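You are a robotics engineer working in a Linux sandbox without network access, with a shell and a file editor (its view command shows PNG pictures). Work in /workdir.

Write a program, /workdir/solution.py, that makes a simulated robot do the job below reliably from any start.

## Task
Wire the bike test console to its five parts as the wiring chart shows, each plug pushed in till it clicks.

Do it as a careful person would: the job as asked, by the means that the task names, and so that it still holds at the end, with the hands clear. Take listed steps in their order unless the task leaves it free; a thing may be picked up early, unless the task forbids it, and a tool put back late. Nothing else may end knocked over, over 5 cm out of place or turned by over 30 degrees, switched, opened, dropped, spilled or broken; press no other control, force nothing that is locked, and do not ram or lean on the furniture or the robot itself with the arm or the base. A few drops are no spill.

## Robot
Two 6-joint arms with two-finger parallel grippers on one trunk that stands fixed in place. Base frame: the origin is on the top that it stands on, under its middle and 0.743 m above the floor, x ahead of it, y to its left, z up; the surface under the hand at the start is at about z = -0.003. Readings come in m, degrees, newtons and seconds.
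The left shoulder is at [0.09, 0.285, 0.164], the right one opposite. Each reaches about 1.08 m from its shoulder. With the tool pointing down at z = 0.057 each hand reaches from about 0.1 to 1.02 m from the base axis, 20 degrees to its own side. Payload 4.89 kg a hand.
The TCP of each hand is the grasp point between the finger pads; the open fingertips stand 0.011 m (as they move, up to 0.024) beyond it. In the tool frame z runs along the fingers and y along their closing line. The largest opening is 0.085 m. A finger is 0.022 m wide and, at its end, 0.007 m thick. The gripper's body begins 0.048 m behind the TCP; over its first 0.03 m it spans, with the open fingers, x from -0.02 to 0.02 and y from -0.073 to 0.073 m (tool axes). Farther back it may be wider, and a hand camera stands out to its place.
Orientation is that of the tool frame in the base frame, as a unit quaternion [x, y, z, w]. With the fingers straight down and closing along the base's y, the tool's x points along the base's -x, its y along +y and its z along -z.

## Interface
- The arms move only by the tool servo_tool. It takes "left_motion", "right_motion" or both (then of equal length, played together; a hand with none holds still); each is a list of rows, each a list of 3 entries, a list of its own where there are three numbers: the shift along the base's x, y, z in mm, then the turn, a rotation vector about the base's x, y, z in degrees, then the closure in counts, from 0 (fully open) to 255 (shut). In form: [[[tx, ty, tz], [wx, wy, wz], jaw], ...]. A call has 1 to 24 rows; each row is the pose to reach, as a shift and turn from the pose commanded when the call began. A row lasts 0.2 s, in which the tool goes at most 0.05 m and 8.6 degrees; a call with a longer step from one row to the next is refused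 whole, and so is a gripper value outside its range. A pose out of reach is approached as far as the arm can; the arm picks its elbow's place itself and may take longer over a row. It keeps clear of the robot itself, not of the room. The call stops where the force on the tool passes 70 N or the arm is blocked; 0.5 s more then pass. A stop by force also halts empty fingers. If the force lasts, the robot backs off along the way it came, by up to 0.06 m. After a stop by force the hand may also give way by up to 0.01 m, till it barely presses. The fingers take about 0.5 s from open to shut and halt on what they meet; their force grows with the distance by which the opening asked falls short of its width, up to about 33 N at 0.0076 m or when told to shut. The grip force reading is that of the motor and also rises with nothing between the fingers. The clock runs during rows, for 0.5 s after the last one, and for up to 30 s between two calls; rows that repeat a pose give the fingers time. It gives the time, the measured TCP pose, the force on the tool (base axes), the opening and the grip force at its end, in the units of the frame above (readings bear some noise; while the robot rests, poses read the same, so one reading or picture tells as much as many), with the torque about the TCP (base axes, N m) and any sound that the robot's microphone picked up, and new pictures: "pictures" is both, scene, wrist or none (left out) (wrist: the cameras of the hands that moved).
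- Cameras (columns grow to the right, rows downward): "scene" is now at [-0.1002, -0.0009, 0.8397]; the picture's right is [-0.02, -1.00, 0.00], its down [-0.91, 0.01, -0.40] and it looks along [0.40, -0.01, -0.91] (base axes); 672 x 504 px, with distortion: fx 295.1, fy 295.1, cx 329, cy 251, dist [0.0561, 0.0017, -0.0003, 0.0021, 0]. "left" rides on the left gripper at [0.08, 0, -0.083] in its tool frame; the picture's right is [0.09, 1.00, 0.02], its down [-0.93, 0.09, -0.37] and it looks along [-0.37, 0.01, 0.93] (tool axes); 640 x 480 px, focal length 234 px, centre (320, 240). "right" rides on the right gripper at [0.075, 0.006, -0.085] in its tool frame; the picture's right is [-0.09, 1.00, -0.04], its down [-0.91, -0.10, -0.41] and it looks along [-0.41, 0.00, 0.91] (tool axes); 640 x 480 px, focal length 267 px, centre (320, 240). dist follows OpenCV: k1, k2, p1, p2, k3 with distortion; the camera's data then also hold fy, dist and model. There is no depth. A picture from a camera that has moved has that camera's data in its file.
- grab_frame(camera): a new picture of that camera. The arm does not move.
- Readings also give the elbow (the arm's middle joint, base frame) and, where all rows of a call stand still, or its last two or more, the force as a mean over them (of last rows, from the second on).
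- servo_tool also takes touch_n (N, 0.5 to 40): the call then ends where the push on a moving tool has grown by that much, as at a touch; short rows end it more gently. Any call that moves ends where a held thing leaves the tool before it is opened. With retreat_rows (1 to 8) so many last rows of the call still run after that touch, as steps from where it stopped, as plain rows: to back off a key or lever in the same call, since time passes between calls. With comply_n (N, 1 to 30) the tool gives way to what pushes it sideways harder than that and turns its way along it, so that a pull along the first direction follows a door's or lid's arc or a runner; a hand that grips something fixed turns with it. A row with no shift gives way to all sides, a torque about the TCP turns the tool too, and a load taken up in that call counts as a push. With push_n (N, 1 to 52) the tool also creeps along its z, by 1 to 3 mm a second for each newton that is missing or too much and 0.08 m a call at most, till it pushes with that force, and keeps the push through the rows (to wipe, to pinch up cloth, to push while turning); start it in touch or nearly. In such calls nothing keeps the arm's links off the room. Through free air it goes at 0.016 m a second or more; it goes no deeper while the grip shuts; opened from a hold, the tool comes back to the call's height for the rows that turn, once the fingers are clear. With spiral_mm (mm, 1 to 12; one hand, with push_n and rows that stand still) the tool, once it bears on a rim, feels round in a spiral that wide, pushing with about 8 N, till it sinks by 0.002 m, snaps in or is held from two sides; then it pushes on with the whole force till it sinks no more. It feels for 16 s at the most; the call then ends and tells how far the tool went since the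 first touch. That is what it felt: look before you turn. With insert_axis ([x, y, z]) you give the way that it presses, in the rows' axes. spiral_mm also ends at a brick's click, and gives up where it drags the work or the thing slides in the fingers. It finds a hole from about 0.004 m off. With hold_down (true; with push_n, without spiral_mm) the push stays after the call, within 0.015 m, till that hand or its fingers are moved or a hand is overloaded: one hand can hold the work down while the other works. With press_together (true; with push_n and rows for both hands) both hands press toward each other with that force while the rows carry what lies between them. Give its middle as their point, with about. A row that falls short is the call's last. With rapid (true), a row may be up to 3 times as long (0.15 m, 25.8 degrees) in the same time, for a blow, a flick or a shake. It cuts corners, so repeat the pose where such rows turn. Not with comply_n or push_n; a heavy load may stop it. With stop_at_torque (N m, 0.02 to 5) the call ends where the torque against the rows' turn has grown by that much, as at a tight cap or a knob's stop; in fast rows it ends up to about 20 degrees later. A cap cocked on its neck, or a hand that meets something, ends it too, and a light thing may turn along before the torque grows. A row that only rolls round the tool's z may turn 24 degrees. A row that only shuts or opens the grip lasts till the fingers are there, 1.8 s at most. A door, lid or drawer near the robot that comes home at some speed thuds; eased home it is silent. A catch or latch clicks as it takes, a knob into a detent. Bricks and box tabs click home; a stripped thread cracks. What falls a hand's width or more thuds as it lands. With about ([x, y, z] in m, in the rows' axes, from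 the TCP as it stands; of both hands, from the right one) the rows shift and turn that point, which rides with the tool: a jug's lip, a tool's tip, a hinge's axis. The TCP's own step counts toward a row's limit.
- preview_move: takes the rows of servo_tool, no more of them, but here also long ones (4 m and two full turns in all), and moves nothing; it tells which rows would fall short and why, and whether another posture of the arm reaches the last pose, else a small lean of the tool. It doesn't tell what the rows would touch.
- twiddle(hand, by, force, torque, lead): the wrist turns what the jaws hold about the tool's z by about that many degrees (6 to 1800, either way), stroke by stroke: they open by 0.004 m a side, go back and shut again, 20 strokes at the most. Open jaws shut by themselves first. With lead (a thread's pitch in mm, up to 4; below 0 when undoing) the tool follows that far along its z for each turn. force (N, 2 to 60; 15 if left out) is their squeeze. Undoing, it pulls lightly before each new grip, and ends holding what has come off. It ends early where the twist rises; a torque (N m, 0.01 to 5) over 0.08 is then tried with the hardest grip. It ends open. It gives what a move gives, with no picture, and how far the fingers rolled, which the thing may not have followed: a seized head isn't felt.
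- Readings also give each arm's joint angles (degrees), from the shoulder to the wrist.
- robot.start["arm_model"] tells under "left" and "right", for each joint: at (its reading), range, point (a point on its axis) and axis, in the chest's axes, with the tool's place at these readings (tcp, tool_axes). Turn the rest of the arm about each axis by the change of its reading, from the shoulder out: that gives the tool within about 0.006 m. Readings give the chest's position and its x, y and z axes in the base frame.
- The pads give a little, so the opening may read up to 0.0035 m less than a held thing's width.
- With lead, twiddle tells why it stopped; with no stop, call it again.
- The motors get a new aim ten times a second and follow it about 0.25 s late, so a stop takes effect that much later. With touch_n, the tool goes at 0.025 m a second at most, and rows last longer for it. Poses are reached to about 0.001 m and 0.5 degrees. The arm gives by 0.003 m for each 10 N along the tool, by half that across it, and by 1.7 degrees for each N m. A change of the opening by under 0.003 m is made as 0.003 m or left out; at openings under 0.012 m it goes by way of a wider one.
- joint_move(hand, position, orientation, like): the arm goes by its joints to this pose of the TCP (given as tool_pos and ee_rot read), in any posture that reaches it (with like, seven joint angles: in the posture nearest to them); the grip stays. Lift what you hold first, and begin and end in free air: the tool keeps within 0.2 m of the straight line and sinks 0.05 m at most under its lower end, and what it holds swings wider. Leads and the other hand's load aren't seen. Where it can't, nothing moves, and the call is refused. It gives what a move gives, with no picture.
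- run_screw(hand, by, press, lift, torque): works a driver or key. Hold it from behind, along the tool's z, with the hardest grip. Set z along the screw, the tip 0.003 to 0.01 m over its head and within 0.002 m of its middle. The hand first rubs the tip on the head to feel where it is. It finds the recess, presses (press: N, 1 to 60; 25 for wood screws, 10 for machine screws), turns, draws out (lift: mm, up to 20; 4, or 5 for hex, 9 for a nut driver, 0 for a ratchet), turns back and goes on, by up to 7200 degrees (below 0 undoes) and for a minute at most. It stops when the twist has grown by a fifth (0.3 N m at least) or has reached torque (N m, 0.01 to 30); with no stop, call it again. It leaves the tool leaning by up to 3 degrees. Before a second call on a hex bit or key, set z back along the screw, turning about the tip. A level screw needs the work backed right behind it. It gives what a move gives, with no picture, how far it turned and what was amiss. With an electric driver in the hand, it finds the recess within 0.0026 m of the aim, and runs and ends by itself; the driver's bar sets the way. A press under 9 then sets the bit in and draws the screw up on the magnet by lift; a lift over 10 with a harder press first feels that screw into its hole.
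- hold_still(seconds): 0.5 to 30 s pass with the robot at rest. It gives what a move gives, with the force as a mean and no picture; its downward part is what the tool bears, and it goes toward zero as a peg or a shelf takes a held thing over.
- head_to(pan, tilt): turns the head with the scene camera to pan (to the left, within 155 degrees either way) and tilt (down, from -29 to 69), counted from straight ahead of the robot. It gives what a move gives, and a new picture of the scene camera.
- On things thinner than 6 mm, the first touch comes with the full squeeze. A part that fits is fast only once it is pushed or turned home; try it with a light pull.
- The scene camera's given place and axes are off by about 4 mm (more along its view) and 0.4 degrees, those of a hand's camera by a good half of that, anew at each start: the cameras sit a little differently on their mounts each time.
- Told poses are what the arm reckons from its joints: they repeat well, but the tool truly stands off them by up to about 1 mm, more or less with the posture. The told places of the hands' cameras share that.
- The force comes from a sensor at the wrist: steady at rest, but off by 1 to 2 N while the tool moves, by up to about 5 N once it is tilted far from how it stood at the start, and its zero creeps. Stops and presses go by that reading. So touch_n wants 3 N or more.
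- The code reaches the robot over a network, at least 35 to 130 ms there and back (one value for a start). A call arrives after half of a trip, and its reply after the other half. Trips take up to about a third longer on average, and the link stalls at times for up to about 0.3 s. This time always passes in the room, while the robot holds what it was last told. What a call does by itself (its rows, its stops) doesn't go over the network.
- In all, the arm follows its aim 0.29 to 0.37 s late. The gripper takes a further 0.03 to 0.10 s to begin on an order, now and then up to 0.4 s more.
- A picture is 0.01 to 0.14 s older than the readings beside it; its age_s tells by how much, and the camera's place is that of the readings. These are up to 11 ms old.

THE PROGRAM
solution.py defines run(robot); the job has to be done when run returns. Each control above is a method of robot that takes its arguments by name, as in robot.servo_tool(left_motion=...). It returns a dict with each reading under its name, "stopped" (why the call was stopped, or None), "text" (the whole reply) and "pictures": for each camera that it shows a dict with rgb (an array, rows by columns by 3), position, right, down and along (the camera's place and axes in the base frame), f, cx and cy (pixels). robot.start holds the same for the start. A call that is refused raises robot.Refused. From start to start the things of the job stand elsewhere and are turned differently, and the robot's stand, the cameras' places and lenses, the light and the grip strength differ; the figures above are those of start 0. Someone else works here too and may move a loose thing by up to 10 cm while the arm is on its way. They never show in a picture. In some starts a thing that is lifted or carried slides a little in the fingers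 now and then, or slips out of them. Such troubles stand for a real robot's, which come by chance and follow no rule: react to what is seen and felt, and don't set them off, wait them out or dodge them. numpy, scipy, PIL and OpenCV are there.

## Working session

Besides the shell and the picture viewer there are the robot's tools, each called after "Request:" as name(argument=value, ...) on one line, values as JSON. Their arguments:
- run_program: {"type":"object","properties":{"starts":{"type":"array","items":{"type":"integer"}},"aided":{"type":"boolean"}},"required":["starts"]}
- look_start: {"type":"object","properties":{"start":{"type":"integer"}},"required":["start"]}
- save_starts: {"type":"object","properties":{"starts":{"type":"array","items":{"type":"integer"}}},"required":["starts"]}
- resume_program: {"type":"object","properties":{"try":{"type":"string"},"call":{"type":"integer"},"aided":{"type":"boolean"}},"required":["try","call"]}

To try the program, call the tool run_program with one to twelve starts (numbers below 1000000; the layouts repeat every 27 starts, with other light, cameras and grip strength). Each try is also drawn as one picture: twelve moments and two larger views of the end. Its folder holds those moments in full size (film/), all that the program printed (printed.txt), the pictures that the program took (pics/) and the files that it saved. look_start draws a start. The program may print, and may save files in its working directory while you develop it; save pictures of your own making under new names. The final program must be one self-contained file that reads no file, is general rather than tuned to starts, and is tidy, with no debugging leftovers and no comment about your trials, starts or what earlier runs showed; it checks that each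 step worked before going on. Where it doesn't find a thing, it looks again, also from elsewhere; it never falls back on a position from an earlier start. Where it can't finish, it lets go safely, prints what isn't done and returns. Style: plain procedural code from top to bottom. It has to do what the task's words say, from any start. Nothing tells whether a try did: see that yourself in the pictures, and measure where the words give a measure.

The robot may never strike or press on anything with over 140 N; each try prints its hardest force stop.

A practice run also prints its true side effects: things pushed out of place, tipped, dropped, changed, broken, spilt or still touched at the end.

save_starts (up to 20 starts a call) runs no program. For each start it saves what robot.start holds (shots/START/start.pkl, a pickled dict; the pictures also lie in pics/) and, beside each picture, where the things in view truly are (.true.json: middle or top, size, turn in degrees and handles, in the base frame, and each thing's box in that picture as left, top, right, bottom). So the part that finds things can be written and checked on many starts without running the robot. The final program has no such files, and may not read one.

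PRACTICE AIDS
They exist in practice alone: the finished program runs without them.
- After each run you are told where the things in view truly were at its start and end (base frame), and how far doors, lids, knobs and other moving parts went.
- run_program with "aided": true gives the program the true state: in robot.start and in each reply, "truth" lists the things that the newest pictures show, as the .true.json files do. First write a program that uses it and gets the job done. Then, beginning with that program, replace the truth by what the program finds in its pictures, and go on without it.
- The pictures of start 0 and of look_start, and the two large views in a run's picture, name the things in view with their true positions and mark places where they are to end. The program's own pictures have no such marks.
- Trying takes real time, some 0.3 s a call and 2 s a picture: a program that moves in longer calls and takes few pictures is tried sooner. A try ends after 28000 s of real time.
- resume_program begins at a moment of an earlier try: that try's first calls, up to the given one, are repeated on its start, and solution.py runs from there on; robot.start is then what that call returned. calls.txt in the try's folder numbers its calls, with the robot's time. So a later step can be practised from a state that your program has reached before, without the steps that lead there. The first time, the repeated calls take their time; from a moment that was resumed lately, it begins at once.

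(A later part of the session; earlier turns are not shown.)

View /workdir/runs/037_start152/film.png

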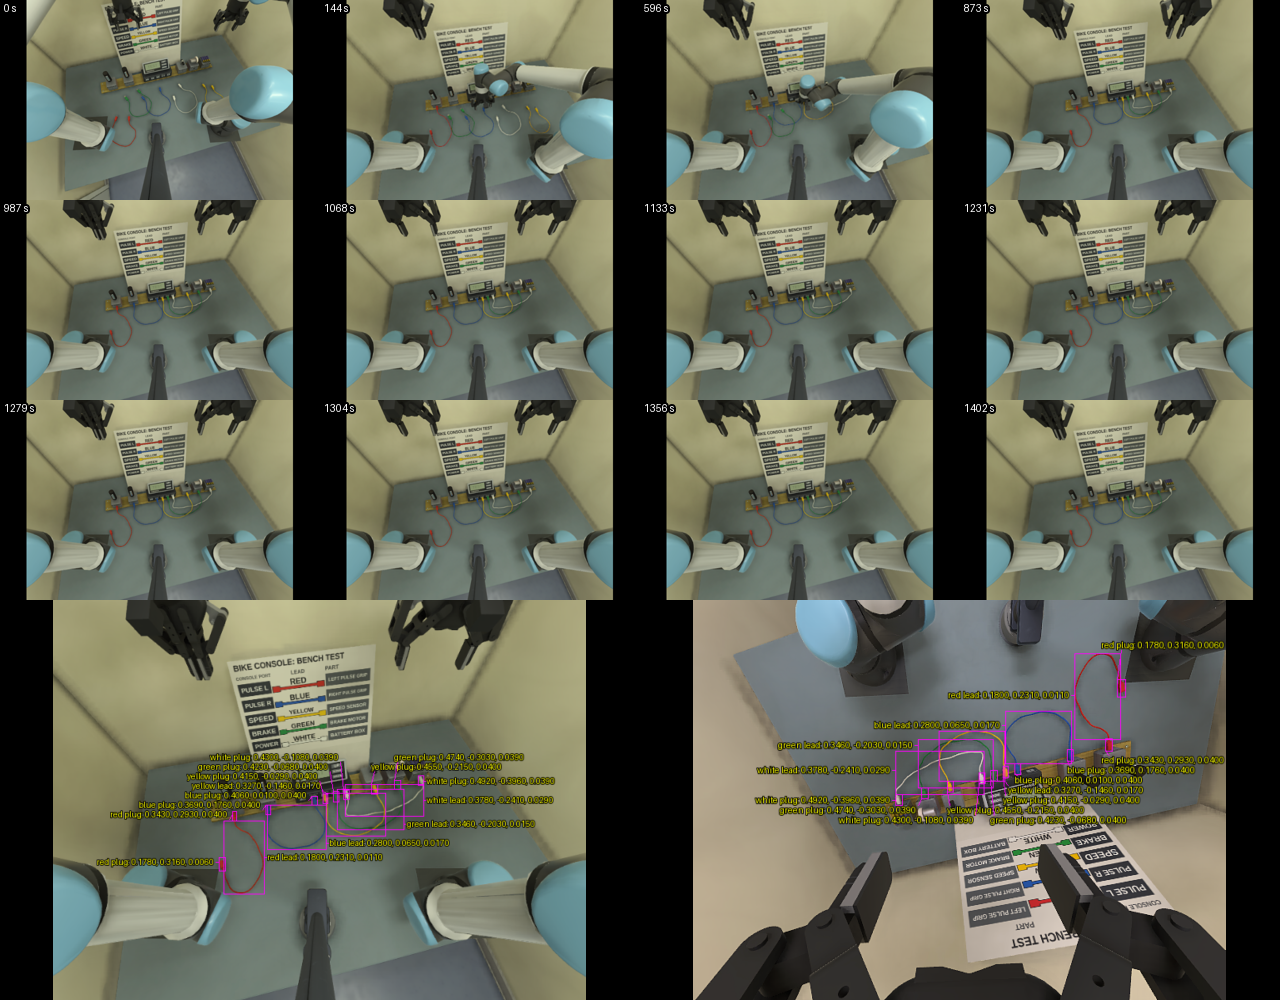

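```bash
cd /workdir && ls && cat build.sh && cat parts/10_* parts/20_*
```

```text
base0.py
brief.sh
build.sh
calls.py
collect.py
crop.py
depth.py
dev.py
e40.py
e41.py
e42.py
e43.py
e44.py
e45.py
e46.py
e47.py
e48.py
e49.py
e50.py
e51.py
e52.py
e53.py
e54.py
ed.py
ends.py
exp.py
fk.py
fp.py
heldstat.py
main.py
mont.py
odd.sh
parts
pics
pics.py
replay.py
runs
scenes.py
scenesb.py
scenesw.py
shots
snap.py
snap0.py
solution.py
src
start0
sum.sh
t1.py
t10.py
t11.py
t12.py
t13.py
t14.py
t15.py
t16.py
t17.py
t18.py
t19.py
t2.py
t20.py
t21.py
t22.py
t23.py
t24.py
t25.py
t26.py
t27.py
t28.py
t29.py
t3.py
t30.py
t31.py
t32.py
t33.py
t34.py
t35.py
t36.py
t37.py
t38.py
t39.py
t4.py
t40.py
t41.py
t42.py
t43.py
t44.py
t5.py
t6.py
t7.py
t8.py
t9.py
tail.py
tr.sh
view
#!/bin/sh
cd /workdir; cat parts/[0-9]*.py > main.py
if [ "$1" = final ]; then cp main.py solution.py; else cat main.py tail.py > solution.py; fi
python3 -c "import ast;ast.parse(open('solution.py').read())" && wc -l main.py
"""Wires the bike test console to its five parts.

The head camera finds the rail, reads the chart and spots the plugs. The hand cameras measure sockets and plugs.
Each plug is then taken by its sides, carried to its socket and pushed in till it clicks.
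"""
import re

import cv2
import numpy as np
from scipy import ndimage
from scipy.optimize import least_squares
from scipy.spatial.transform import Rotation

MM = 0.001
DEG = np.pi / 180
UP = np.array([0.0, 0.0, 1.0])
HANDS = ("left", "right")
SIDE = {"left": 1, "right": -1}

# The gripper
FINGERS_DOWN = np.diag([-1.0, 1.0, -1.0])
PAD_HALF, PAD_THICK, OPEN_TIP, SHUT_TIP = 11 * MM, 7.5 * MM, 10.7 * MM, 24 * MM
BACKING_THICK, BACKING_FROM, WIDE = 14 * MM, 6 * MM, 85 * MM
GAPS, COUNTS = np.array([0, 11.2, 18.4, 28.5, 35.2, 52.5, 85]) * MM, [255, 220, 200, 170, 150, 100, 0]

# The leads
KINDS = {"red": "jack", "blue": "jack", "yellow": "jack", "green": "block", "white": "barrel"}
HUES = {"red": (28, 32, 0.9), "yellow": (82, 29, 0.85), "green": (155, 42, 0.55), "blue": (240, 42, 0.55)}
BODY, HEIGHT, CORD = 28.6 * MM, 13.5 * MM, 0.36
LYING, HANGING = 4.5 * MM, 30 * MM
SHAPES = {"jack": {"width": 13.5 * MM, "nose": 14.4 * MM}, "barrel": {"width": 13.5 * MM, "nose": 9.9 * MM},
          "block": {"width": 16.5 * MM, "nose": 13.4 * MM}}

# The rig: sockets 0 to 4 are the console's ports in the order of the chart's rows, 5 to 9 those of their parts
SOCKET_KINDS = ["jack", "jack", "jack", "block", "barrel"] * 2
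SOCKET_PLACES = np.array([0.083, 0.0415, 0, -0.0415, -0.083, 0.33, 0.21, -0.19, -0.28, -0.375])
PORT_PITCH, SOCKET_HEIGHT = 42 * MM, 41.2 * MM
PROUD = 1.7 * MM
CLICK = "snap|click"

# An empty hand is brisk; with a lead it is slow and stops at a light tug; down to the table it is slower still
BRISK = 45 * MM
FIRMLY = {"pace": 8 * MM, "touch_n": 8}
GENTLY = {"pace": 5 * MM, "touch_n": 5}
SOFTLY = {"pace": 2 * MM, "touch_n": 4}


# ---------------------------------------------------------------- geometry

def heading(yaw):
    """The level unit vectors ahead and to the left for a yaw."""
    return np.array([np.cos(yaw), np.sin(yaw), 0.0]), np.array([-np.sin(yaw), np.cos(yaw), 0.0])


def attitude(yaw, pitch=0.0, roll=0.0):
    """The axes (ahead, left, up) of a body that is turned, rolled and pitched nose up."""
    return Rotation.from_euler("ZXY", [yaw, roll, -pitch]).as_matrix()


def wrap(angle):
    return (angle + np.pi) % (2 * np.pi) - np.pi


def placed(pose, points):
    """Points of a body in the base frame. A pose is [x, y, z, yaw, pitch, roll]; a hand's pitch is called lean."""
    return pose[:3] + np.asarray(points) @ attitude(*pose[3:]).T


def local(pose, points):
    return (np.asarray(points) - pose[:3]) @ attitude(*pose[3:])


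def nudged(pose, ahead=0.0, left=0.0, up=0.0):
    return np.r_[pose[:3] + attitude(pose[3]) @ [ahead, left, up], pose[3:]]


def tool_axes(pose):
    return attitude(*pose[3:]) @ FINGERS_DOWN


def distance(first, second):
    return np.linalg.norm(first[:2] - second[:2])


# ---------------------------------------------------------------- arms

def measured(job, hand, near_yaw=0.0):
    axes = Rotation.from_quat(job["reply"][hand + "_ee_rot"]).as_matrix()
    yaw, roll, pitch = Rotation.from_matrix(axes @ FINGERS_DOWN).as_euler("ZXY")
    return np.r_[job["reply"][hand + "_tool_pos"], near_yaw + wrap(yaw - near_yaw), -pitch, roll]


def force(job, hand):
    return np.array(job["reply"][hand + "_contact_force"])


def finger_gap(job, hand):
    return job["reply"][hand + "_finger_gap"]


def heard(job, sound):
    return bool(re.search(f"heard:.*({sound})", job["reply"]["text"]))


def path_through(start, poses, pace, turn=7.5 * DEG):
    path = []
    for pose in poses:
        change = pose - start
        count = int(np.ceil(max(0.5, np.linalg.norm(change[:3]) / pace, np.linalg.norm(change[3:]) / turn)))
        path += [start + change * (i + 1) / count for i in range(count)]
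        start = pose
    return path


def motion(job, hand, path):
    start = job["aim"][hand]
    jaw = int(round(np.interp(job["gap"][hand], GAPS, COUNTS)))
    turns = [Rotation.from_matrix(tool_axes(pose) @ tool_axes(start).T).as_rotvec(degrees=True) for pose in path]
    return {hand + "_motion": [[((pose[:3] - start[:3]) / MM).tolist(), turn.tolist(), jaw]
                               for pose, turn in zip(path, turns)]}


def arm_joints(job, hand, path):
    """Where the elbow and the three wrist joints stand as a hand goes along a path from where it is."""
    model = job["robot"].start["arm_model"][hand]
    angles, places = (np.array(job["reply"][hand + "_joint angles"]) - model["at"]) * DEG, []
    for pose in np.repeat(path, 3, axis=0):
        turn, shift, points, axes = np.eye(3), np.array(job["robot"].start["chest position"]), [], []
        turns = Rotation.from_rotvec(angles[:, None] * model["axis"]).as_matrix()
        for joint_turn, point, axis in zip(turns, model["point"], model["axis"]):
            points.append(turn @ point + shift)
            axes.append(turn @ axis)
            turn = turn @ joint_turn
            shift = points[-1] - turn @ point
        tcp = turn @ model["tcp"] + shift
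        askew = Rotation.from_matrix(tool_axes(pose) @ model["tool_axes"] @ turn.T).as_rotvec()
        change = np.linalg.lstsq(np.c_[np.cross(axes, tcp - points), axes].T, np.r_[pose[:3] - tcp, askew], 0.01)[0]
        angles += np.clip(change, -0.5, 0.5)
        places.append(points[3:])
    return np.array(places[2::3])


def arm_room(job, hand, path):
    """For each pose of a path, how much room the arm has to the side walls, the chart, the rig and the table."""
    if not job["walls"]:
        return np.ones(len(path))
    behind, left, height = np.moveaxis(local(job["rail"], arm_joints(job, hand, path)), -1, 0)
    walls = np.minimum(job["walls"][0] - left, job["walls"][1] + left) - [0.05, 0.06, 0.06, 0.1]
    chart = np.max([0.01 + 0.4 * height - behind, np.abs(left) - 0.35, height - 0.48], 0)
    rig = np.maximum(-0.045 - behind, height - 0.23) + [0, 0, 0, 1]
    return np.min([walls, chart, rig, 0.2 - behind, height - 0.08], (0, 2))


def passable(job, hand, path):
    """How many poses of a path an arm can follow before it runs short of room."""
    room = arm_room(job, hand, [job["aim"][hand]] + path)
    return np.argmin(np.r_[room[1:] > min(-0.01, room[0] - 0.002), False])


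def move(job, hand, poses, pace=BRISK, look=False, pressing=False, **options):
    """Moves a hand through poses, pace being the way for each row. Tells whether it got there."""
    path = path_through(job["aim"][hand], poses, pace)
    free = passable(job, hand, path)
    whole, path = free == len(path), path[:free] or [job["aim"][hand]]
    path += path[-1:] * look
    while path:
        part, path = path[:24], path[24:]
        pictures = "wrist" if look and not path else "none"
        job["reply"] = job["robot"].servo_tool(**motion(job, hand, part), pictures=pictures, **options)
        job["in_doubt"] |= heard(job, "pop")
        if job["reply"]["stopped"]:
            job["care"][hand] = GENTLY
        now = measured(job, hand, part[-1][3])
        off = np.linalg.norm(now[:3] - part[-1][:3]) + 0.04 * np.linalg.norm(now[3:] - part[-1][3:])
        failed = job["reply"]["stopped"] or (off > 8 * MM and not pressing)
        job["aim"][hand] = now if failed or (off > 2 * MM and pictures == "wrist" and not pressing) else part[-1]
        if failed:
            return False
    return whole


def set_gap(job, hand, gap):
    job["gap"][hand] = gap
    move(job, hand, [job["aim"][hand]], pressing=True)


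def in_reach(job, hand, poses):
    path = poses[:1] + path_through(poses[0], poses[1:], 0.08, 60 * DEG)
    if arm_room(job, hand, path_through(job["aim"][hand], poses[:1], 0.15, 40 * DEG) + path)[-len(path):].min() < 0:
        return False
    return not job["robot"].preview_move(**motion(job, hand, path[:24])).get(hand + " hand would fall short")


def hand_points(gap):
    """Points all over a hand (ahead, left, up): pads, links, body, the box before it and the camera behind it."""
    half = gap / 2 / MM
    boxes = [(-11, 11, half + 8, -23, 15), (-17, 17, half + 30, 17, 48), (-20, 20, 70, 48, 100),
             (-37, 37, 30, 100, 250), (33, 57, 20, 85, 125), (-100, -40, 35, 82, 125)]
    grids = [np.meshgrid(np.linspace(back, front, 4), np.linspace(-side, side, 7), np.linspace(low, high, 5))
             for back, front, side, low, high in boxes]
    return np.vstack([np.stack(grid, -1).reshape(-1, 3) for grid in grids]) * MM


def clear_of_rig(job, poses, gap, margin=3 * MM):
    """Whether a hand at these poses keeps off the rail, what stands on it, the seated plugs and the chart."""
    points = hand_points(gap)
    behind, left, height = local(job["rail"], np.vstack([placed(pose, points) for pose in poses])).T
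    blocks = [(-0.011, 0, 0.45, 0.016), (0, 0, 0.11, 0.072), (0.085, 0, 0.3, 0.2), (0.14, 0, 0.3, 0.45)]
    blocks += [(0.015 + 0.009 * i, 0, 0.1, 0.105 + 0.011 * i) for i in range(6)]
    blocks += [(0, place, 0.038, 0.072) for place in job["places"][5:]]
    blocks += [(0.02, place, 0.018, 0.175) for place in job["places"][5:7]]
    blocks += [(0.008, place, 0.04, 0.127) for place in job["places"][7:]]
    blocks += [(-0.045, job["places"][socket], 0.008, 0.049) for socket in job["seated"]]
    return not any(((behind > front - margin) & (np.abs(left - middle) < half + margin) & (height < top + margin)).any()
                   for front, middle, half, top in blocks)


def at_least(pose, z):
    return np.r_[pose[:2], max(pose[2], z), pose[3:]]


def flights(job, hand, pose, heights):
    """Ways for an empty hand to a pose that are clear of the rig: straight ones first, then roundabout ones."""
    start, gap = job["aim"][hand], max(job["gap"][hand], finger_gap(job, hand))
    past_other_hand = min(start[1] * SIDE[hand], pose[1] * SIDE[hand]) < -0.05 and max(start[2], pose[2]) > 0.4
    for stops in [[]] * (not past_other_hand) + [[(0.38, 0.05)], [(0.3, -0.04)], [(0.39, 0.33), (0.39, 0.15)]]:
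        for height in heights:
            ends = [at_least(end, job["rail"][2] + height) for end in (start, pose)]
            between = [np.r_[x, y * SIDE[hand], np.min(ends, 0)[2], np.mean(ends, 0)[3:]] for x, y in stops]
            if not job["walls"] or clear_of_rig(job, path_through(ends[0], between + ends[1:], 15 * MM), gap, 0.01):
                yield [ends[0], *between, ends[1], pose]
    yield [at_least(start, 0.24), at_least(pose, 0.24), pose]


def fly(job, hand, pose, look=False, heights=(0, 0.12, 0.17, 0.23)):
    """Takes an empty hand to a pose, or as near to it as its arm has room to go.

    A hand that has met something goes with care till it is parked again."""
    options = []
    for way in flights(job, hand, pose, heights):
        path = [job["aim"][hand]] + path_through(job["aim"][hand], way, BRISK)
        options.append((np.linalg.norm((path[passable(job, hand, path[1:])] - pose)[:3]), way))
        if options[-1][0] < 1e-6:
            break
    return move(job, hand, min(options, key=lambda option: option[0])[1], look=look, **job["care"][hand])


def park(job, hand):
    """Takes a hand up, out of the head camera's view and the other arm's way. Tells whether it is there."""
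    rest = np.array([0.3, 0.18 * SIDE[hand], 0.62, 0, 0, 0])
    for first in (0.2, 0.1, 0.3):
        if np.allclose(job["aim"][hand], rest) or fly(job, hand, rest, heights=(first, 0.12, 0.07)):
            job["care"][hand] = {}
            return True
        if job["reply"]["stopped"]:
            break
    return False


# ---------------------------------------------------------------- cameras

def make_view(picture):
    axes = np.array([picture["right"], picture["down"], picture["along"]], float).T
    return {"rgb": np.asarray(picture["rgb"], np.float32), "position": np.array(picture["position"], float),
            "axes": Rotation.from_matrix(axes).as_matrix(),
            "focal": np.array([picture["f"], picture.get("fy", picture["f"])], float),
            "centre": np.array([picture["cx"], picture["cy"]], float) - 0.5,
            "dist": np.array(picture.get("dist", np.zeros(5)), float)}


def project(view, points):
    """Pixels at which a view shows points."""
    seen = (np.asarray(points) - view["position"]) @ view["axes"]
    depth = np.maximum(seen[..., 2], 1e-3)
    x, y = np.clip(seen[..., 0] / depth, -2, 2), np.clip(seen[..., 1] / depth, -2, 2)
    if view["dist"].any():
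        k1, k2, p1, p2, k3 = view["dist"]
        r2 = np.minimum(x * x + y * y, 3.0)
        bulge = 1 + r2 * (k1 + r2 * (k2 + r2 * k3))
        x, y = (x * bulge + 2 * p1 * x * y + p2 * (r2 + 2 * x * x),
                y * bulge + 2 * p2 * x * y + p1 * (r2 + 2 * y * y))
    return np.stack([x, y], -1) * view["focal"] + view["centre"]


def in_view(view, pixels, margin=2):
    height, width = view["rgb"].shape[:2]
    return ((pixels > margin) & (pixels < np.array([width, height]) - 1 - margin)).all(-1)


def sample(image, pixels):
    """An image's values at a grid of pixels."""
    pixels = pixels.astype(np.float32)
    return cv2.remap(image, pixels[..., 0], pixels[..., 1], cv2.INTER_LINEAR, borderMode=cv2.BORDER_REPLICATE)


def pad_outline(gap):
    """Points on the dark edges of both open pads in the tool frame, with each edge's direction and outward side."""
    rows = []
    for side in (1, -1):
        inner, back = side * gap / 2, side * (gap / 2 + 1.3 * MM)
        rows += [[-PAD_HALF, inner, OPEN_TIP - z, 0, 0, 1, -1, 0, 0] for z in np.linspace(4, 28, 12) * MM]
        rows += [[PAD_HALF, back, OPEN_TIP - z, 0, 0, 1, 1, 0, 0] for z in np.linspace(4, 34, 12) * MM]
        rows += [[x, inner, OPEN_TIP, 1, 0, 0, 0, 0, 1] for x in np.linspace(-8, 8, 12) * MM]
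    return np.split(np.array(rows), 3, axis=1)


def shifted(view, error):
    return dict(view, position=view["position"] + error[:3],
                axes=Rotation.from_rotvec(error[3:]).as_matrix() @ view["axes"])


def edge_normals(view, points, tangents, outward):
    pixels = project(view, points)
    normals = (project(view, points + 1e-4 * tangents) - pixels)[:, ::-1] * [1, -1]
    normals /= np.linalg.norm(normals, axis=1, keepdims=True) + 1e-12
    away = project(view, points + 1e-4 * outward) - pixels
    return pixels, normals * np.sign((normals * away).sum(1, keepdims=True))


def mount_error(view, gap):
    """How far a hand camera sits off its told place, from a view of its own open pads (all in the tool frame).

    Also returns the share of the pads' outline that fits."""
    bright = view["rgb"].max(2)
    level = np.log(cv2.GaussianBlur(bright, (0, 0), 0.7) + 5)
    points, tangents, outward = pad_outline(gap)
    _, normals = edge_normals(view, points, tangents, outward)
    shifts = np.stack(np.meshgrid(*[np.arange(-9, 9.1, 0.75) * MM] * 3), -1).reshape(-1, 1, 3)
    pixels = project(view, points - shifts)
    steps = sample(level, pixels + 1.2 * normals) - sample(level, pixels - 1.2 * normals)
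    error = np.r_[shifts[np.tanh(steps / 0.4).mean(1).argmax(), 0], 0, 0, 0]
    offsets = np.arange(-2.5, 2.6, 0.25)
    for _ in range(2):
        pixels, normals = edge_normals(shifted(view, error), points, tangents, outward)
        rise = np.diff(sample(bright, pixels[:, None] + offsets[:, None] * normals[:, None]), axis=1)
        rise = np.clip(rise - 0.3 * rise.max(1, keepdims=True), 0, None) + 1e-9
        edge = pixels + normals * (rise @ (offsets[1:] - 0.125) / rise.sum(1))[:, None]

        def misfit(guess):
            across = ((project(shifted(view, guess), points) - edge) * normals).sum(1)
            return np.r_[across / 0.3, guess[:3] / (3 * MM), guess[3:] / (0.15 * DEG)]

        error = least_squares(misfit, error, loss="cauchy", x_scale=MM).x
    return error, np.mean(np.abs(misfit(error)[:-6]) < 2)


def seen_from(view, origin, axes):
    """A view, told in another frame."""
    return dict(view, position=(view["position"] - origin) @ axes, axes=axes.T @ view["axes"])


def hand_view(job, hand):
    """What a hand's camera sees now, with the error of its mount taken out."""
    if hand not in (job["reply"].get("pictures") or {}):
        job["reply"] = dict(job["reply"], pictures=job["robot"].grab_frame(camera=hand)["pictures"])
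    view = make_view(job["reply"]["pictures"][hand])
    view["table"] = np.median(view["rgb"][:140:4, 120:-120:4], (0, 1))
    return shifted(view, (job["mount"][hand].reshape(2, 3) @ tool_axes(measured(job, hand)).T).ravel())


def calibrate(job, hand):
    """Finds how a hand's camera sits on its mount, with the table as the pads' backdrop."""
    job["gap"][hand], fits = WIDE, []
    for left, yaw in ((0.1, 0), (0.0, 60), (-0.05, -60)):
        fly(job, hand, on_rail(job, -0.17, left * SIDE[hand], 0.085, yaw * DEG), look=True)
        pose = measured(job, hand)
        fits.append(mount_error(seen_from(hand_view(job, hand), pose[:3], tool_axes(pose)), finger_gap(job, hand)))
        if fits[-1][1] > 0.7:
            break
    job["mount"][hand], share = max(fits, key=lambda fit: fit[1])
    return share > 0.45
```

```bash
cd /workdir && cat parts/30_* parts/40_*
```

```text
# ---------------------------------------------------------------- the rig and the chart

def on_rail(job, behind, left, height, yaw=0.0, lean=0.0):
    """A pose told from the table under the console's middle port."""
    return np.r_[placed(job["rail"], [behind, left, height]), job["rail"][3] + yaw, lean, 0]


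def rail_in(view):
    """The rail's rough pose in a view of the head camera, by its wood between the grey boxes, and how well it fits."""
    step = 4 * MM
    far, across = np.meshgrid(np.arange(0.25, 0.7, step), np.arange(-0.75, 0.75, step), indexing="ij")
    a, b = np.meshgrid(np.arange(-12, 13) * step, np.arange(-125, 126) * step, indexing="ij")
    from_part = np.abs(b[..., None] - 1.015 * SOCKET_PLACES[5:]).min(-1)
    patches = [(a > -0.01) & (a < 0.002) & (np.abs(b) < 0.42),
               (a > 0) & (((b > 0.115) & (b < 0.17)) | ((b > 0.265) & (b < 0.295)) | ((b < -0.115) & (b > -0.155))),
               (a < -0.014) & (a > -0.03) & (np.abs(b) < 0.42), (a > -0.01) & (np.abs(b) > 0.45),
               (a > 0.01) & ((np.abs(b) < 0.1) | (from_part < 0.028))]
    fits = []
    for yaw in np.arange(-28, 28.1, 0.5) * DEG:
        ahead, left = heading(yaw)
        points = far[..., None] * ahead + across[..., None] * left
        level = np.log(sample(view["rgb"], project(view, points)) + 8)
        edge, gaps, front, ends, boxes = (cv2.filter2D(level[..., 0] - level[..., 2], -1, patch / patch.sum())
                                          for patch in patches)
        score = edge - np.maximum(front, boxes) + gaps - np.maximum(boxes, ends)
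        fits.append((np.r_[points.reshape(-1, 3)[score.argmax()] - 7 * MM * ahead, yaw, 0, 0], score.max()))
    return max(fits, key=lambda fit: fit[1])


def chart_in(job, view):
    """The leads' colours in the order of the chart's rows, or None if the chart can't be made out."""
    height, left = np.meshgrid(np.arange(0.5, 0.16, -2 * MM), np.arange(-0.16, 0.16, 2 * MM), indexing="ij")
    rgb = sample(view["rgb"], project(view, placed(job["rail"], np.stack([0.085 + 0.4 * height, left, height], -1))))
    ratio = (rgb + 4) / (np.percentile(rgb, 75, (0, 1)) + 4)
    rows = {}
    for colour in HUES:
        bars = ndimage.median_filter(tint(ratio, colour)[1], (1, 35)).max(1)
        if bars.max() < 0.3:
            return None
        rows[colour] = ndimage.gaussian_filter1d(bars, 1.5).argmax()
    order = sorted(rows, key=rows.get) + ["white"]
    return order if [KINDS[colour] for colour in order] == SOCKET_KINDS[:5] else None


def wall_in(job, view, side):
    """How far from the console the table ends at a side wall."""
    behind, aside = np.meshgrid(np.arange(0.0, 0.2, 0.01), np.arange(0.52, 0.9, 5 * MM), indexing="ij")
    points = placed(job["rail"], np.stack([behind, side * aside, 0 * aside], -1))
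    level = np.log(sample(view["rgb"], project(view, points)) + 8)
    warmth = np.median(level[..., 0] - level[..., 2], 0)
    return aside[0, np.argmax(warmth > (warmth[:10].mean() + warmth[-10:].mean()) / 2)]


def find_rig(job):
    """Finds the rail and the walls and reads the chart, turning the head till they are seen."""
    for pan, tilt in ((0, 58), (12, 50), (-12, 50), (0, 66)):
        view = make_view(job["robot"].head_to(pan=pan, tilt=tilt)["pictures"]["scene"])
        job["rail"], score = rail_in(view)
        order = chart_in(job, view) if score > 0.25 else None
        if order:
            job["colours"], job["walls"] = order * 2, [wall_in(job, view, side) for side in (1, -1)]
            return True
    return False


def ports_in(job, views):
    """The rough place of the console's middle port, by the row of five light plates."""
    height, left = np.meshgrid(np.arange(-0.005, 0.08, MM), np.arange(-0.135, 0.135, MM), indexing="ij")
    z, y = np.meshgrid(np.arange(-18, 14), np.arange(-102, 103), indexing="ij")
    plates = ((np.abs(z) < 10) & (np.abs((y + 20.5) % 41 - 20.5) < 12)).astype(np.float32)
    fits = []
    for behind in np.arange(-0.024, 0.025, 2 * MM):
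        points = placed(job["rail"], np.stack([np.full_like(left, behind), left, height], -1))
        image = np.mean([np.log(sample(view["rgb"], project(view, points)).mean(2) + 5) for view in views], 0)
        _, score, _, (column, row) = cv2.minMaxLoc(cv2.matchTemplate(image, plates, cv2.TM_CCOEFF_NORMED))
        fits.append((score, points[row + 18, column + 102]))
    return max(fits, key=lambda fit: fit[0])[1]


def hole_in(view, near, yaw, kind, reach):
    """Where a view shows a socket's hole on the upright face through near, or None."""
    offsets = np.arange(-reach - 11 * MM, reach + 11 * MM, MM / 4)
    points = near + offsets[:, None, None] * UP + offsets[None, :, None] * heading(yaw)[1]
    if not in_view(view, project(view, near), 15):
        return None
    image = sample(view["rgb"], project(view, points)).mean(2)
    z, y = np.meshgrid(*[np.arange(-40, 41) / 4] * 2, indexing="ij")
    rim = {"jack": np.hypot(y, z) - 2.1, "barrel": np.hypot(y, z) - 3.1,
           "block": np.maximum(np.abs(y) - 6.3, np.abs(z) - 4.4)}[kind].astype(np.float32)
    inner, outer = (cv2.matchTemplate(image, (ring / ring.sum()).astype(np.float32), cv2.TM_CCORR)
                    for ring in ((rim < 0) & (rim > -2), (rim > 0.2) & (rim < 2.2)))
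    match = cv2.matchTemplate(image, np.tanh(rim / 0.8), cv2.TM_CCOEFF_NORMED, mask=(rim < 3).astype(np.float32))
    _, score, _, (column, row) = cv2.minMaxLoc(np.nan_to_num(match, posinf=0, neginf=0) * (inner < 0.9 * outer))
    return points[row + 40, column + 40] if score > 0.75 else None


def socket_row(model):
    """The ten sockets for a model: the middle port's place, the rail's yaw and each socket's own offset."""
    return placed(model[:4], model[4:].reshape(10, 3) + SOCKET_PLACES[:, None] * [0, 1, 0])


def fit_sockets(job, hand):
    """Fits the row of sockets to the holes in a hand's views of them. Tells whether the console was made out."""
    views = job["surveys"][hand]
    model = np.r_[ports_in(job, views[:3]), job["rail"][3], np.zeros(30)]
    for count, reach in ((5, 4 * MM), (10, 10 * MM), (10, 2 * MM)):
        near = socket_row(model)
        holes = [(view, i, hole_in(view, near[i], model[3], SOCKET_KINDS[i], reach))
                 for view in views for i in range(count)]
        holes = [(view, i, project(view, hole)) for view, i, hole in holes if hole is not None]
        if len(holes) < 8:
            return False

        def misfit(guess):
            sockets = socket_row(guess)
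            off = [(project(view, sockets[i]) - pixel) / 0.4 for view, i, pixel in holes]
            return np.r_[np.concatenate(off), guess[4:] / np.tile([0.3 * MM, 3 * MM, 0.3 * MM], 10)]

        model = least_squares(misfit, model, loss="soft_l1", x_scale=MM).x
    sockets = job["sockets"][hand] = socket_row(model)
    job["sighted"][hand] = {i for view, i, _ in holes if distance(view["position"], sockets[i]) < 0.24}
    job["scale"] = distance(sockets[0], sockets[4]) / (4 * PORT_PITCH)
    job["table"][hand] = model[2] - SOCKET_HEIGHT * job["scale"]
    job["rail"] = np.r_[model[:2], job["table"][hand], model[3], 0, 0]
    for i in job["sighted"][hand]:
        job["places"][i] = local(job["rail"], sockets[i])[1]
    return True


def survey(job, hand, stations):
    """Looks at the sockets from stations (left, yaw, lean) along the rail and measures them anew."""
    job["gap"][hand] = 5 * MM
    for left, yaw, lean in stations:
        fly(job, hand, on_rail(job, -0.045 if lean else -0.07, left, 0.125, yaw * DEG, lean * DEG), look=True)
        job["surveys"][hand].append(hand_view(job, hand))
    return fit_sockets(job, hand)


def prepare(job, hand):
    """Lets a hand measure the sockets for itself, as the two arms reckon a little differently."""
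    side = SIDE[hand]
    for spread in (0.12, 0.08):
        job["mount"][hand], job["surveys"][hand] = np.zeros(6), []
        stations = [(-spread * side, 0, 15), (0, 0, 15), (spread * side, 0, 15), (0.24 * side, 20 * side, 0)]
        if calibrate(job, hand) and survey(job, hand, stations):
            break
    park(job, hand)


def sight_socket(job, hand, socket):
    """Makes sure that a hand has seen a socket from near by."""
    inward = -np.sign(SOCKET_PLACES[socket]) or 1
    for aside, yaw in ((0.07, 0), (0.11, -15), (0.03, 15)):
        if socket not in job["sighted"][hand]:
            survey(job, hand, [(SOCKET_PLACES[socket] + aside * inward, yaw * inward, 0)])
    return socket in job["sighted"][hand]


# ---------------------------------------------------------------- finding plugs

def tint(ratio, colour):
    """How strongly colours, given relative to the table's, show a lead's colour: as such, and per brightness."""
    red, green, blue = np.moveaxis(ratio, -1, 0)
    light = (red + green + blue) / 3
    u, v = red - green, (red + green) / 2 - blue
    if colour == "white":
        vivid = np.clip(np.hypot(u, v) / (light + 0.05) / 0.12 - 2.2, 0, 1)
        strength = (red - blue + 0.5 * np.clip(light - 1.08, 0, None)) * (1 - vivid)
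        return strength, np.clip(strength / 0.4, 0, 1) * np.clip(light / 0.2 - 3.3, 0, 1)
    hue, spread, full = HUES[colour]
    off = np.abs(wrap(np.arctan2(v, u) - hue * DEG)) / DEG
    strength = np.hypot(u, v) * np.clip((spread - off) / 10, 0, 1)
    return strength, np.clip(strength / (light + 0.1) / full, 0, 1)


def table_map(job, view, centre, half, step):
    """The leads as seen from above, on a level grid round centre: rows run ahead, columns to the left."""
    ahead, left = heading(job["rail"][3])
    a, b = (np.arange(-size, size, step) for size in half)
    points = centre + a[:, None, None] * ahead + b[None, :, None] * left
    behind, aside, _ = np.moveaxis(local(job["rail"], points), -1, 0)
    x, y = points[..., 0], np.abs(points[..., 1])
    robot = (x < 0.1) | ((x < 0.14) & ((y < 0.06) | (y > 0.2))) | ((x < 0.185) & (y > 0.27))
    pixels = project(view, points)
    seen = in_view(view, pixels) & ~robot & (behind < -0.012) & (np.abs(aside) < 0.58)
    if "table" in view:
        seen &= pixels[..., 1] < 360
    rgb = sample(view["rgb"], pixels)
    usual = np.median(rgb[seen], 0) if seen.any() else np.full(3, 128.0)
    ratio = (rgb + 4) / (usual + 4)
    plain = seen & (np.ptp(ratio, axis=2) < 0.25 * ratio.mean(2)) & (ratio.mean(2) > 0.55)
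    coarse = max(1, round(3 * MM / step))
    backdrop = cv2.medianBlur(np.where(plain[..., None], rgb, usual)[::coarse, ::coarse].astype(np.uint8), 21)
    ratio = (rgb + 4) / (cv2.resize(cv2.blur(backdrop.astype(np.float32), (5, 5)), rgb.shape[1::-1]) + 4.5)
    cover = {colour: (tint(ratio, colour)[1] * seen).astype(np.float32) for colour in KINDS}
    cover["white"] *= 1 - cv2.dilate(np.maximum(cover["red"], cover["yellow"]), np.ones((3, 3)))
    rise = (job["rail"][2] + SOCKET_HEIGHT - centre[2]) / (view["position"][2] - centre[2])
    behind, aside, _ = np.moveaxis(local(job["rail"], points + rise * (view["position"] - points)), -1, 0)
    for socket in job["seated"]:
        cover[job["colours"][socket]][(behind > -0.048) & (np.abs(aside - job["places"][socket]) < 0.018)] = 0
    return {"corner": points[0, 0], "axes": np.array([left, ahead]).T / step, "step": step, "points": points,
            "seen": seen, "cover": cover, "view": view}


def on_map(ground, layer, points):
    """A map layer's values under points of any shape."""
    cells = (np.asarray(points) - ground["corner"]) @ ground["axes"]
    return ndimage.map_coordinates(layer, [cells[..., 1], cells[..., 0]], order=1, mode="nearest")


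def plug_spots(ground, colour, scale):
    """The places on a map that look like a plug of a colour, best first, as (score, pose)."""
    cover, step = ground["cover"][colour], ground["step"]
    stride = max(1, round(2 * MM / step))
    thick = cv2.GaussianBlur(cover, (0, 0), 4 * MM / step)[::stride, ::stride].ravel()
    order = np.argsort(-thick)[:900]
    centres = ground["points"][::stride, ::stride].reshape(-1, 3)[order[thick[order] > 0.5]]
    half = SHAPES[KINDS[colour]]["width"] / 2 / MM
    patches = [(1.0, np.linspace(-11, 11, 6), [2.5 - half, 0, half - 2.5]), (0.3, [-19, -23, -27], [0]),
               (-0.5, np.linspace(-12, 12, 5), [-half - 5, half + 5]), (-0.4, [20, 24, 28], [-4, 0, 4]),
               (-0.3, [-21, -26], [-8, 8])]
    probes = np.array([[x, y, 0, weight / len(xs) / len(ys)] for weight, xs, ys in patches for x in xs for y in ys])
    yaws = np.arange(-180, 180, 7.5) * DEG
    turned = np.array([probes[:, :3] @ attitude(yaw).T for yaw in yaws]) * MM * scale
    scores = on_map(ground, cover, centres[:, None, None] + turned) @ probes[:, 3] / 1.3
    spots = []
    while scores.size and scores.max() > 0.38 and len(spots) < 5:
        i, j = np.unravel_index(scores.argmax(), scores.shape)
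        spots.append((scores[i, j], np.r_[centres[i], yaws[j], 0, 0]))
        apart = np.abs(local(spots[-1][1], centres))
        scores[(apart[:, 0] < 28 * MM) & (apart[:, 1] < 10 * MM)] = 0
    return spots
```

```bash
cd /workdir && cat parts/70_*
```

```text
# ---------------------------------------------------------------- the order of the work

def open_sockets(job, colour):
    """The sockets that a lead has yet to be plugged into, from left to right."""
    sockets = [i for i in range(10) if job["colours"][i] == colour and i not in job["seated"]]
    return sorted(sockets, key=lambda i: -job["places"][i])


def opposed(job, first, second):
    """Whether two leads go to opposite ends of the rail. Such leads are too short to be hooked into each other."""
    return np.prod([job["places"][job["colours"].index(colour) + 5] for colour in (first, second)]) < 0


def setbacks(job, colour, place):
    return sum(past == colour and distance(there, place) < 0.02 for past, there in job["setbacks"])


def overview(job):
    """The head camera's map of the table, with where each lead lies and where its loose plugs seem to be."""
    view = make_view(job["robot"].grab_frame(camera="scene")["pictures"]["scene"])
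    ground = table_map(job, view, on_rail(job, -0.17, 0, HEIGHT / 2)[:3], (0.25, 0.6), 2 * MM)
    ground["spots"] = {colour: plug_spots(ground, colour, job["scale"])
                       for colour in KINDS if open_sockets(job, colour)}
    ground["leads"] = {}
    for colour, cover in ground["cover"].items():
        rims = ndimage.binary_dilation(ground["cover"]["red"] + ground["cover"]["yellow"] > 0.3, iterations=2)
        labels, _ = ndimage.label((cover > 0.3) & ~(rims & (colour == "white")), np.ones((3, 3)))
        ground["leads"][colour] = (np.bincount(labels.ravel()) > 40)[labels] & (labels > 0)
    return ground


def lead_curve(first, second):
    """Roughly how a cord lies between two ends (behind, left): as half an ellipse toward the robot."""
    second = first + (second - first) * min(1, 0.9 * CORD / (distance(first, second) + MM))
    depth = np.sqrt(max(0.05 ** 2, 2 * (CORD / np.pi) ** 2 - distance(first, second) ** 2 / 4))
    turns = np.linspace(0, np.pi, 40)[:, None]
    return (first + second) / 2 + (first - second) / 2 * np.cos(turns) - [depth, 0] * np.sin(turns)


def rate_step(job, loose, colour, pose, socket):
    """A step that takes a loose plug to a socket, with the trouble that it would meet and make."""
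    ground, sockets = job["overview"], open_sockets(job, colour)
    begun = [job["colours"][i] for i in job["seated"]]
    reach = ndimage.binary_dilation(ground["leads"][colour], iterations=3)
    rivals = [other for other, lead in ground["leads"].items() if opposed(job, colour, other) and (reach & lead).any()]
    fingers = placed(pose, [[x * MM, y * MM, 0] for x in range(-14, 9, 3) for y in range(-16, 17, 2)])
    cost = 0.7 * any(on_map(ground, lead * 1.0, fingers).max() > 0.5
                     for other, lead in ground["leads"].items() if other != colour)
    cost += 8 * any(len(open_sockets(job, other)) == 1 and colour not in begun[begun.index(other):] for other in rivals)
    ends = np.array([[-0.04, job["places"][i]] for i in (socket, (socket + 5) % 10)])
    curves, draw = [], False
    if len(sockets) == 1 or any(open_sockets(job, other) for other in rivals):
        curves.append((lead_curve(*ends), True))
    if len(sockets) == 2:
        mates = [local(job["rail"], there[:3])[:2] for other, there in loose if other == colour and there is not pose]
        mate = mates[0] if mates else ends[1]
        middle = local(job["rail"], np.vstack([ground["points"][reach], pose[:3]]).mean(0))[:2]
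        side = np.linalg.det([mate - middle, local(job["rail"], pose[:3])[:2] - middle])
        twisted = not mates or socket != sockets[int(side < 0)] or (ends[0, 1] - mate[1]) * side < 0
        draw = twisted or any(other in begun for other in rivals)
        cost += 2 * twisted + draw * (0.5 if socket >= 5 else 30) + 3 * (not mates)
        curves.append((lead_curve(ends[0], np.array([-0.13, ends[1, 1]]) if draw else mate - [0.024, 0]), False))
    for other, there in loose:
        point, burdens = local(job["rail"], there[:3])[:2], [0]
        for curve, final in curves if other != colour else ():
            near = np.linalg.norm(curve - point, axis=1).min()
            curve = curve[curve[:, 1].argsort()]
            inside = point[0] > np.interp(point[1], curve[:, 1], curve[:, 0], left=1, right=1)
            hooked = final * opposed(job, colour, other) * (10 if other in begun else 1.5)
            burdens.append(np.clip(2 - near / 0.02, 0, 1) * (1.5 if final else 0.8) + inside * (0.4 * final + hooked))
        cost += max(burdens)
    return {"cost": cost, "colour": colour, "pose": pose, "socket": socket, "draw": draw}


def next_step(job):
    """Looks over the table and picks the plug to do next; where one isn't seen, a place to look for it."""
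    job["overview"] = overview(job)
    spots = job["overview"]["spots"]
    loose = [(colour, pose) for colour in spots for _, pose in spots[colour][:len(open_sockets(job, colour))]]
    steps = [rate_step(job, loose, colour, pose, socket)
             for colour, pose in loose for socket in open_sockets(job, colour)]
    for colour in spots:
        sockets = open_sockets(job, colour)
        known = min([step["cost"] for step in steps if step["colour"] == colour], default=0)
        places = [(13 - score, pose) for score, pose in spots[colour][len(sockets):]]
        places += [(15, on_rail(job, behind, left, HEIGHT / 2)) for behind in (-0.07, -0.19) for left in (0, 0.3, -0.3)]
        steps += [{"cost": known + cost, "colour": colour, "pose": pose, "socket": max(sockets),
                   "draw": len(sockets) == 2} for cost, pose in places]
    return min(steps, key=lambda step: step["cost"] + setbacks(job, step["colour"], step["pose"]) ** 2)


def pick_hand(job, step):
    """The hand that can take a plug to its socket, else one that can at least shift it."""
    middle = (step["pose"][1] + on_rail(job, 0, job["places"][step["socket"]], 0)[1]) / 2
    hands = sorted(job["sockets"], key=lambda hand: -SIDE[hand] * middle,
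                   reverse=setbacks(job, step["colour"], step["pose"]) % 3 == 2)
    holds = {hand: body_hold(job, hand, step) for hand in hands}
    for hand in hands:
        if plugging_plan(job, hand, step, holds[hand], step):
            return hand
    return next((hand for hand in hands if in_reach(job, hand, [grip_pose(job, hand, holds[hand], 0)])), hands[0])


def work_on(job, hand, step):
    """Plugs in the plug of a step, or lays it free if it can't be taken as it lies. Tells whether it is in."""
    colour, place = step["colour"], step["pose"]
    if not sight_socket(job, hand, step["socket"]):
        return False
    for _ in range(3):
        ground = look_down(job, hand, place)
        plugs = [plug for plug in ground["plugs"] if plug["colour"] == colour]
        if not plugs:
            return False
        plug = min(plugs, key=lambda plug: distance(plug["pose"], place) - 0.03 * plug["share"])
        if distance(plug["pose"], place) < 0.04:
            break
        place = plug["pose"]
    look_aside(job, hand, ground, plug)
    for socket in open_sockets(job, colour):
        if np.linalg.norm(placed(plug["pose"], [BODY / 2 + 4 * MM, 0, 0]) - job["sockets"][hand][socket]) < 9 * MM:
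            job["seated"][socket], job["in_doubt"] = 0.0, True
            return True
    tries = setbacks(job, colour, place)
    hold = plugging_hold(job, hand, ground, plug, 5 + 25 * min(tries, 2))
    flat = dict(plug, pose=plug["pose"] * [1, 1, 1, 1, 0, 0])
    plan = plugging_plan(job, hand, plug if hold else flat, hold or body_hold(job, hand, flat), step)
    if hold and plan and tries % 3 != 2 and (tries > 2 or not plug["pinned"]):
        return pick_up(job, hand, plug, hold, plan["lean"]) and deliver(job, hand, step, plan["roll"])
    goal = None if plan else on_rail(job, -0.11, job["places"][step["socket"]] / 2, 0)[:3]
    shift_plug(job, hand, ground, plug, goal, tries)
    return False


def wire_up(job):
    for hand in HANDS:
        park(job, hand)
    if not find_rig(job):
        return
    for hand in HANDS:
        prepare(job, hand)
    for _ in range(60 if job["sockets"] else 0):
        if job["caught"] > 2:
            print("Not done: a cord is caught on a hand and won't come off.")
            return
        if len(job["seated"]) < 10:
            in_the_way = [hand for hand in job["sockets"] if not park(job, hand)]
            step = next_step(job)
            hand, colour = in_the_way[0] if in_the_way else pick_hand(job, step), step["colour"]
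            plugged = work_on(job, hand, step)
            park(job, hand)
            job["setbacks"].append((colour, step["pose"]))
            stalled = len(open_sockets(job, colour)) == 1 and [past for past, _ in job["setbacks"]].count(colour) >= 5
            if stalled and not plugged:
                redo_lead(job, colour)
            if stalled or plugged:
                job["setbacks"] = [setback for setback in job["setbacks"] if setback[0] != colour]
        if job["in_doubt"] or len(job["seated"]) == 10:
            check_seats(job)
            if len(job["seated"]) == 10 and not job["in_doubt"]:
                return


def run(robot):
    job = {"robot": robot, "reply": robot.start, "gap": dict.fromkeys(HANDS, WIDE), "mount": {}, "surveys": {},
           "sockets": {}, "sighted": {}, "table": {}, "places": SOCKET_PLACES.copy(), "colours": None, "walls": [],
           "seated": {}, "loose": [], "setbacks": [], "pinched": [], "fouled": [], "reseated": [], "held": None,
           "in_doubt": False, "caught": 0, "care": {hand: {} for hand in HANDS}, "rail": np.zeros(6)}
    job["aim"] = {hand: measured(job, hand) for hand in HANDS}
    try:
        wire_up(job)
    except robot.Refused as refusal:
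        print("The robot refused a move:", refusal)
        if job["held"]:
            put_down(job, job["held"]["hand"])
        for hand in HANDS:
            let_go(job, hand, max(job["gap"][hand], 25 * MM))
    if job["colours"] is None:
        print("Not done: the rail and its chart were not found, so nothing is wired.")
        return
    missing = [socket for socket in range(10) if socket not in job["seated"] or socket in job["loose"]]
    for socket in missing:
        where = "its part" if socket >= 5 else "the console"
        print(f"Not done: the {job['colours'][socket]} lead is not home in {where}.")
    if not missing:
        print("All ten plugs clicked and are seen in their sockets.")
```

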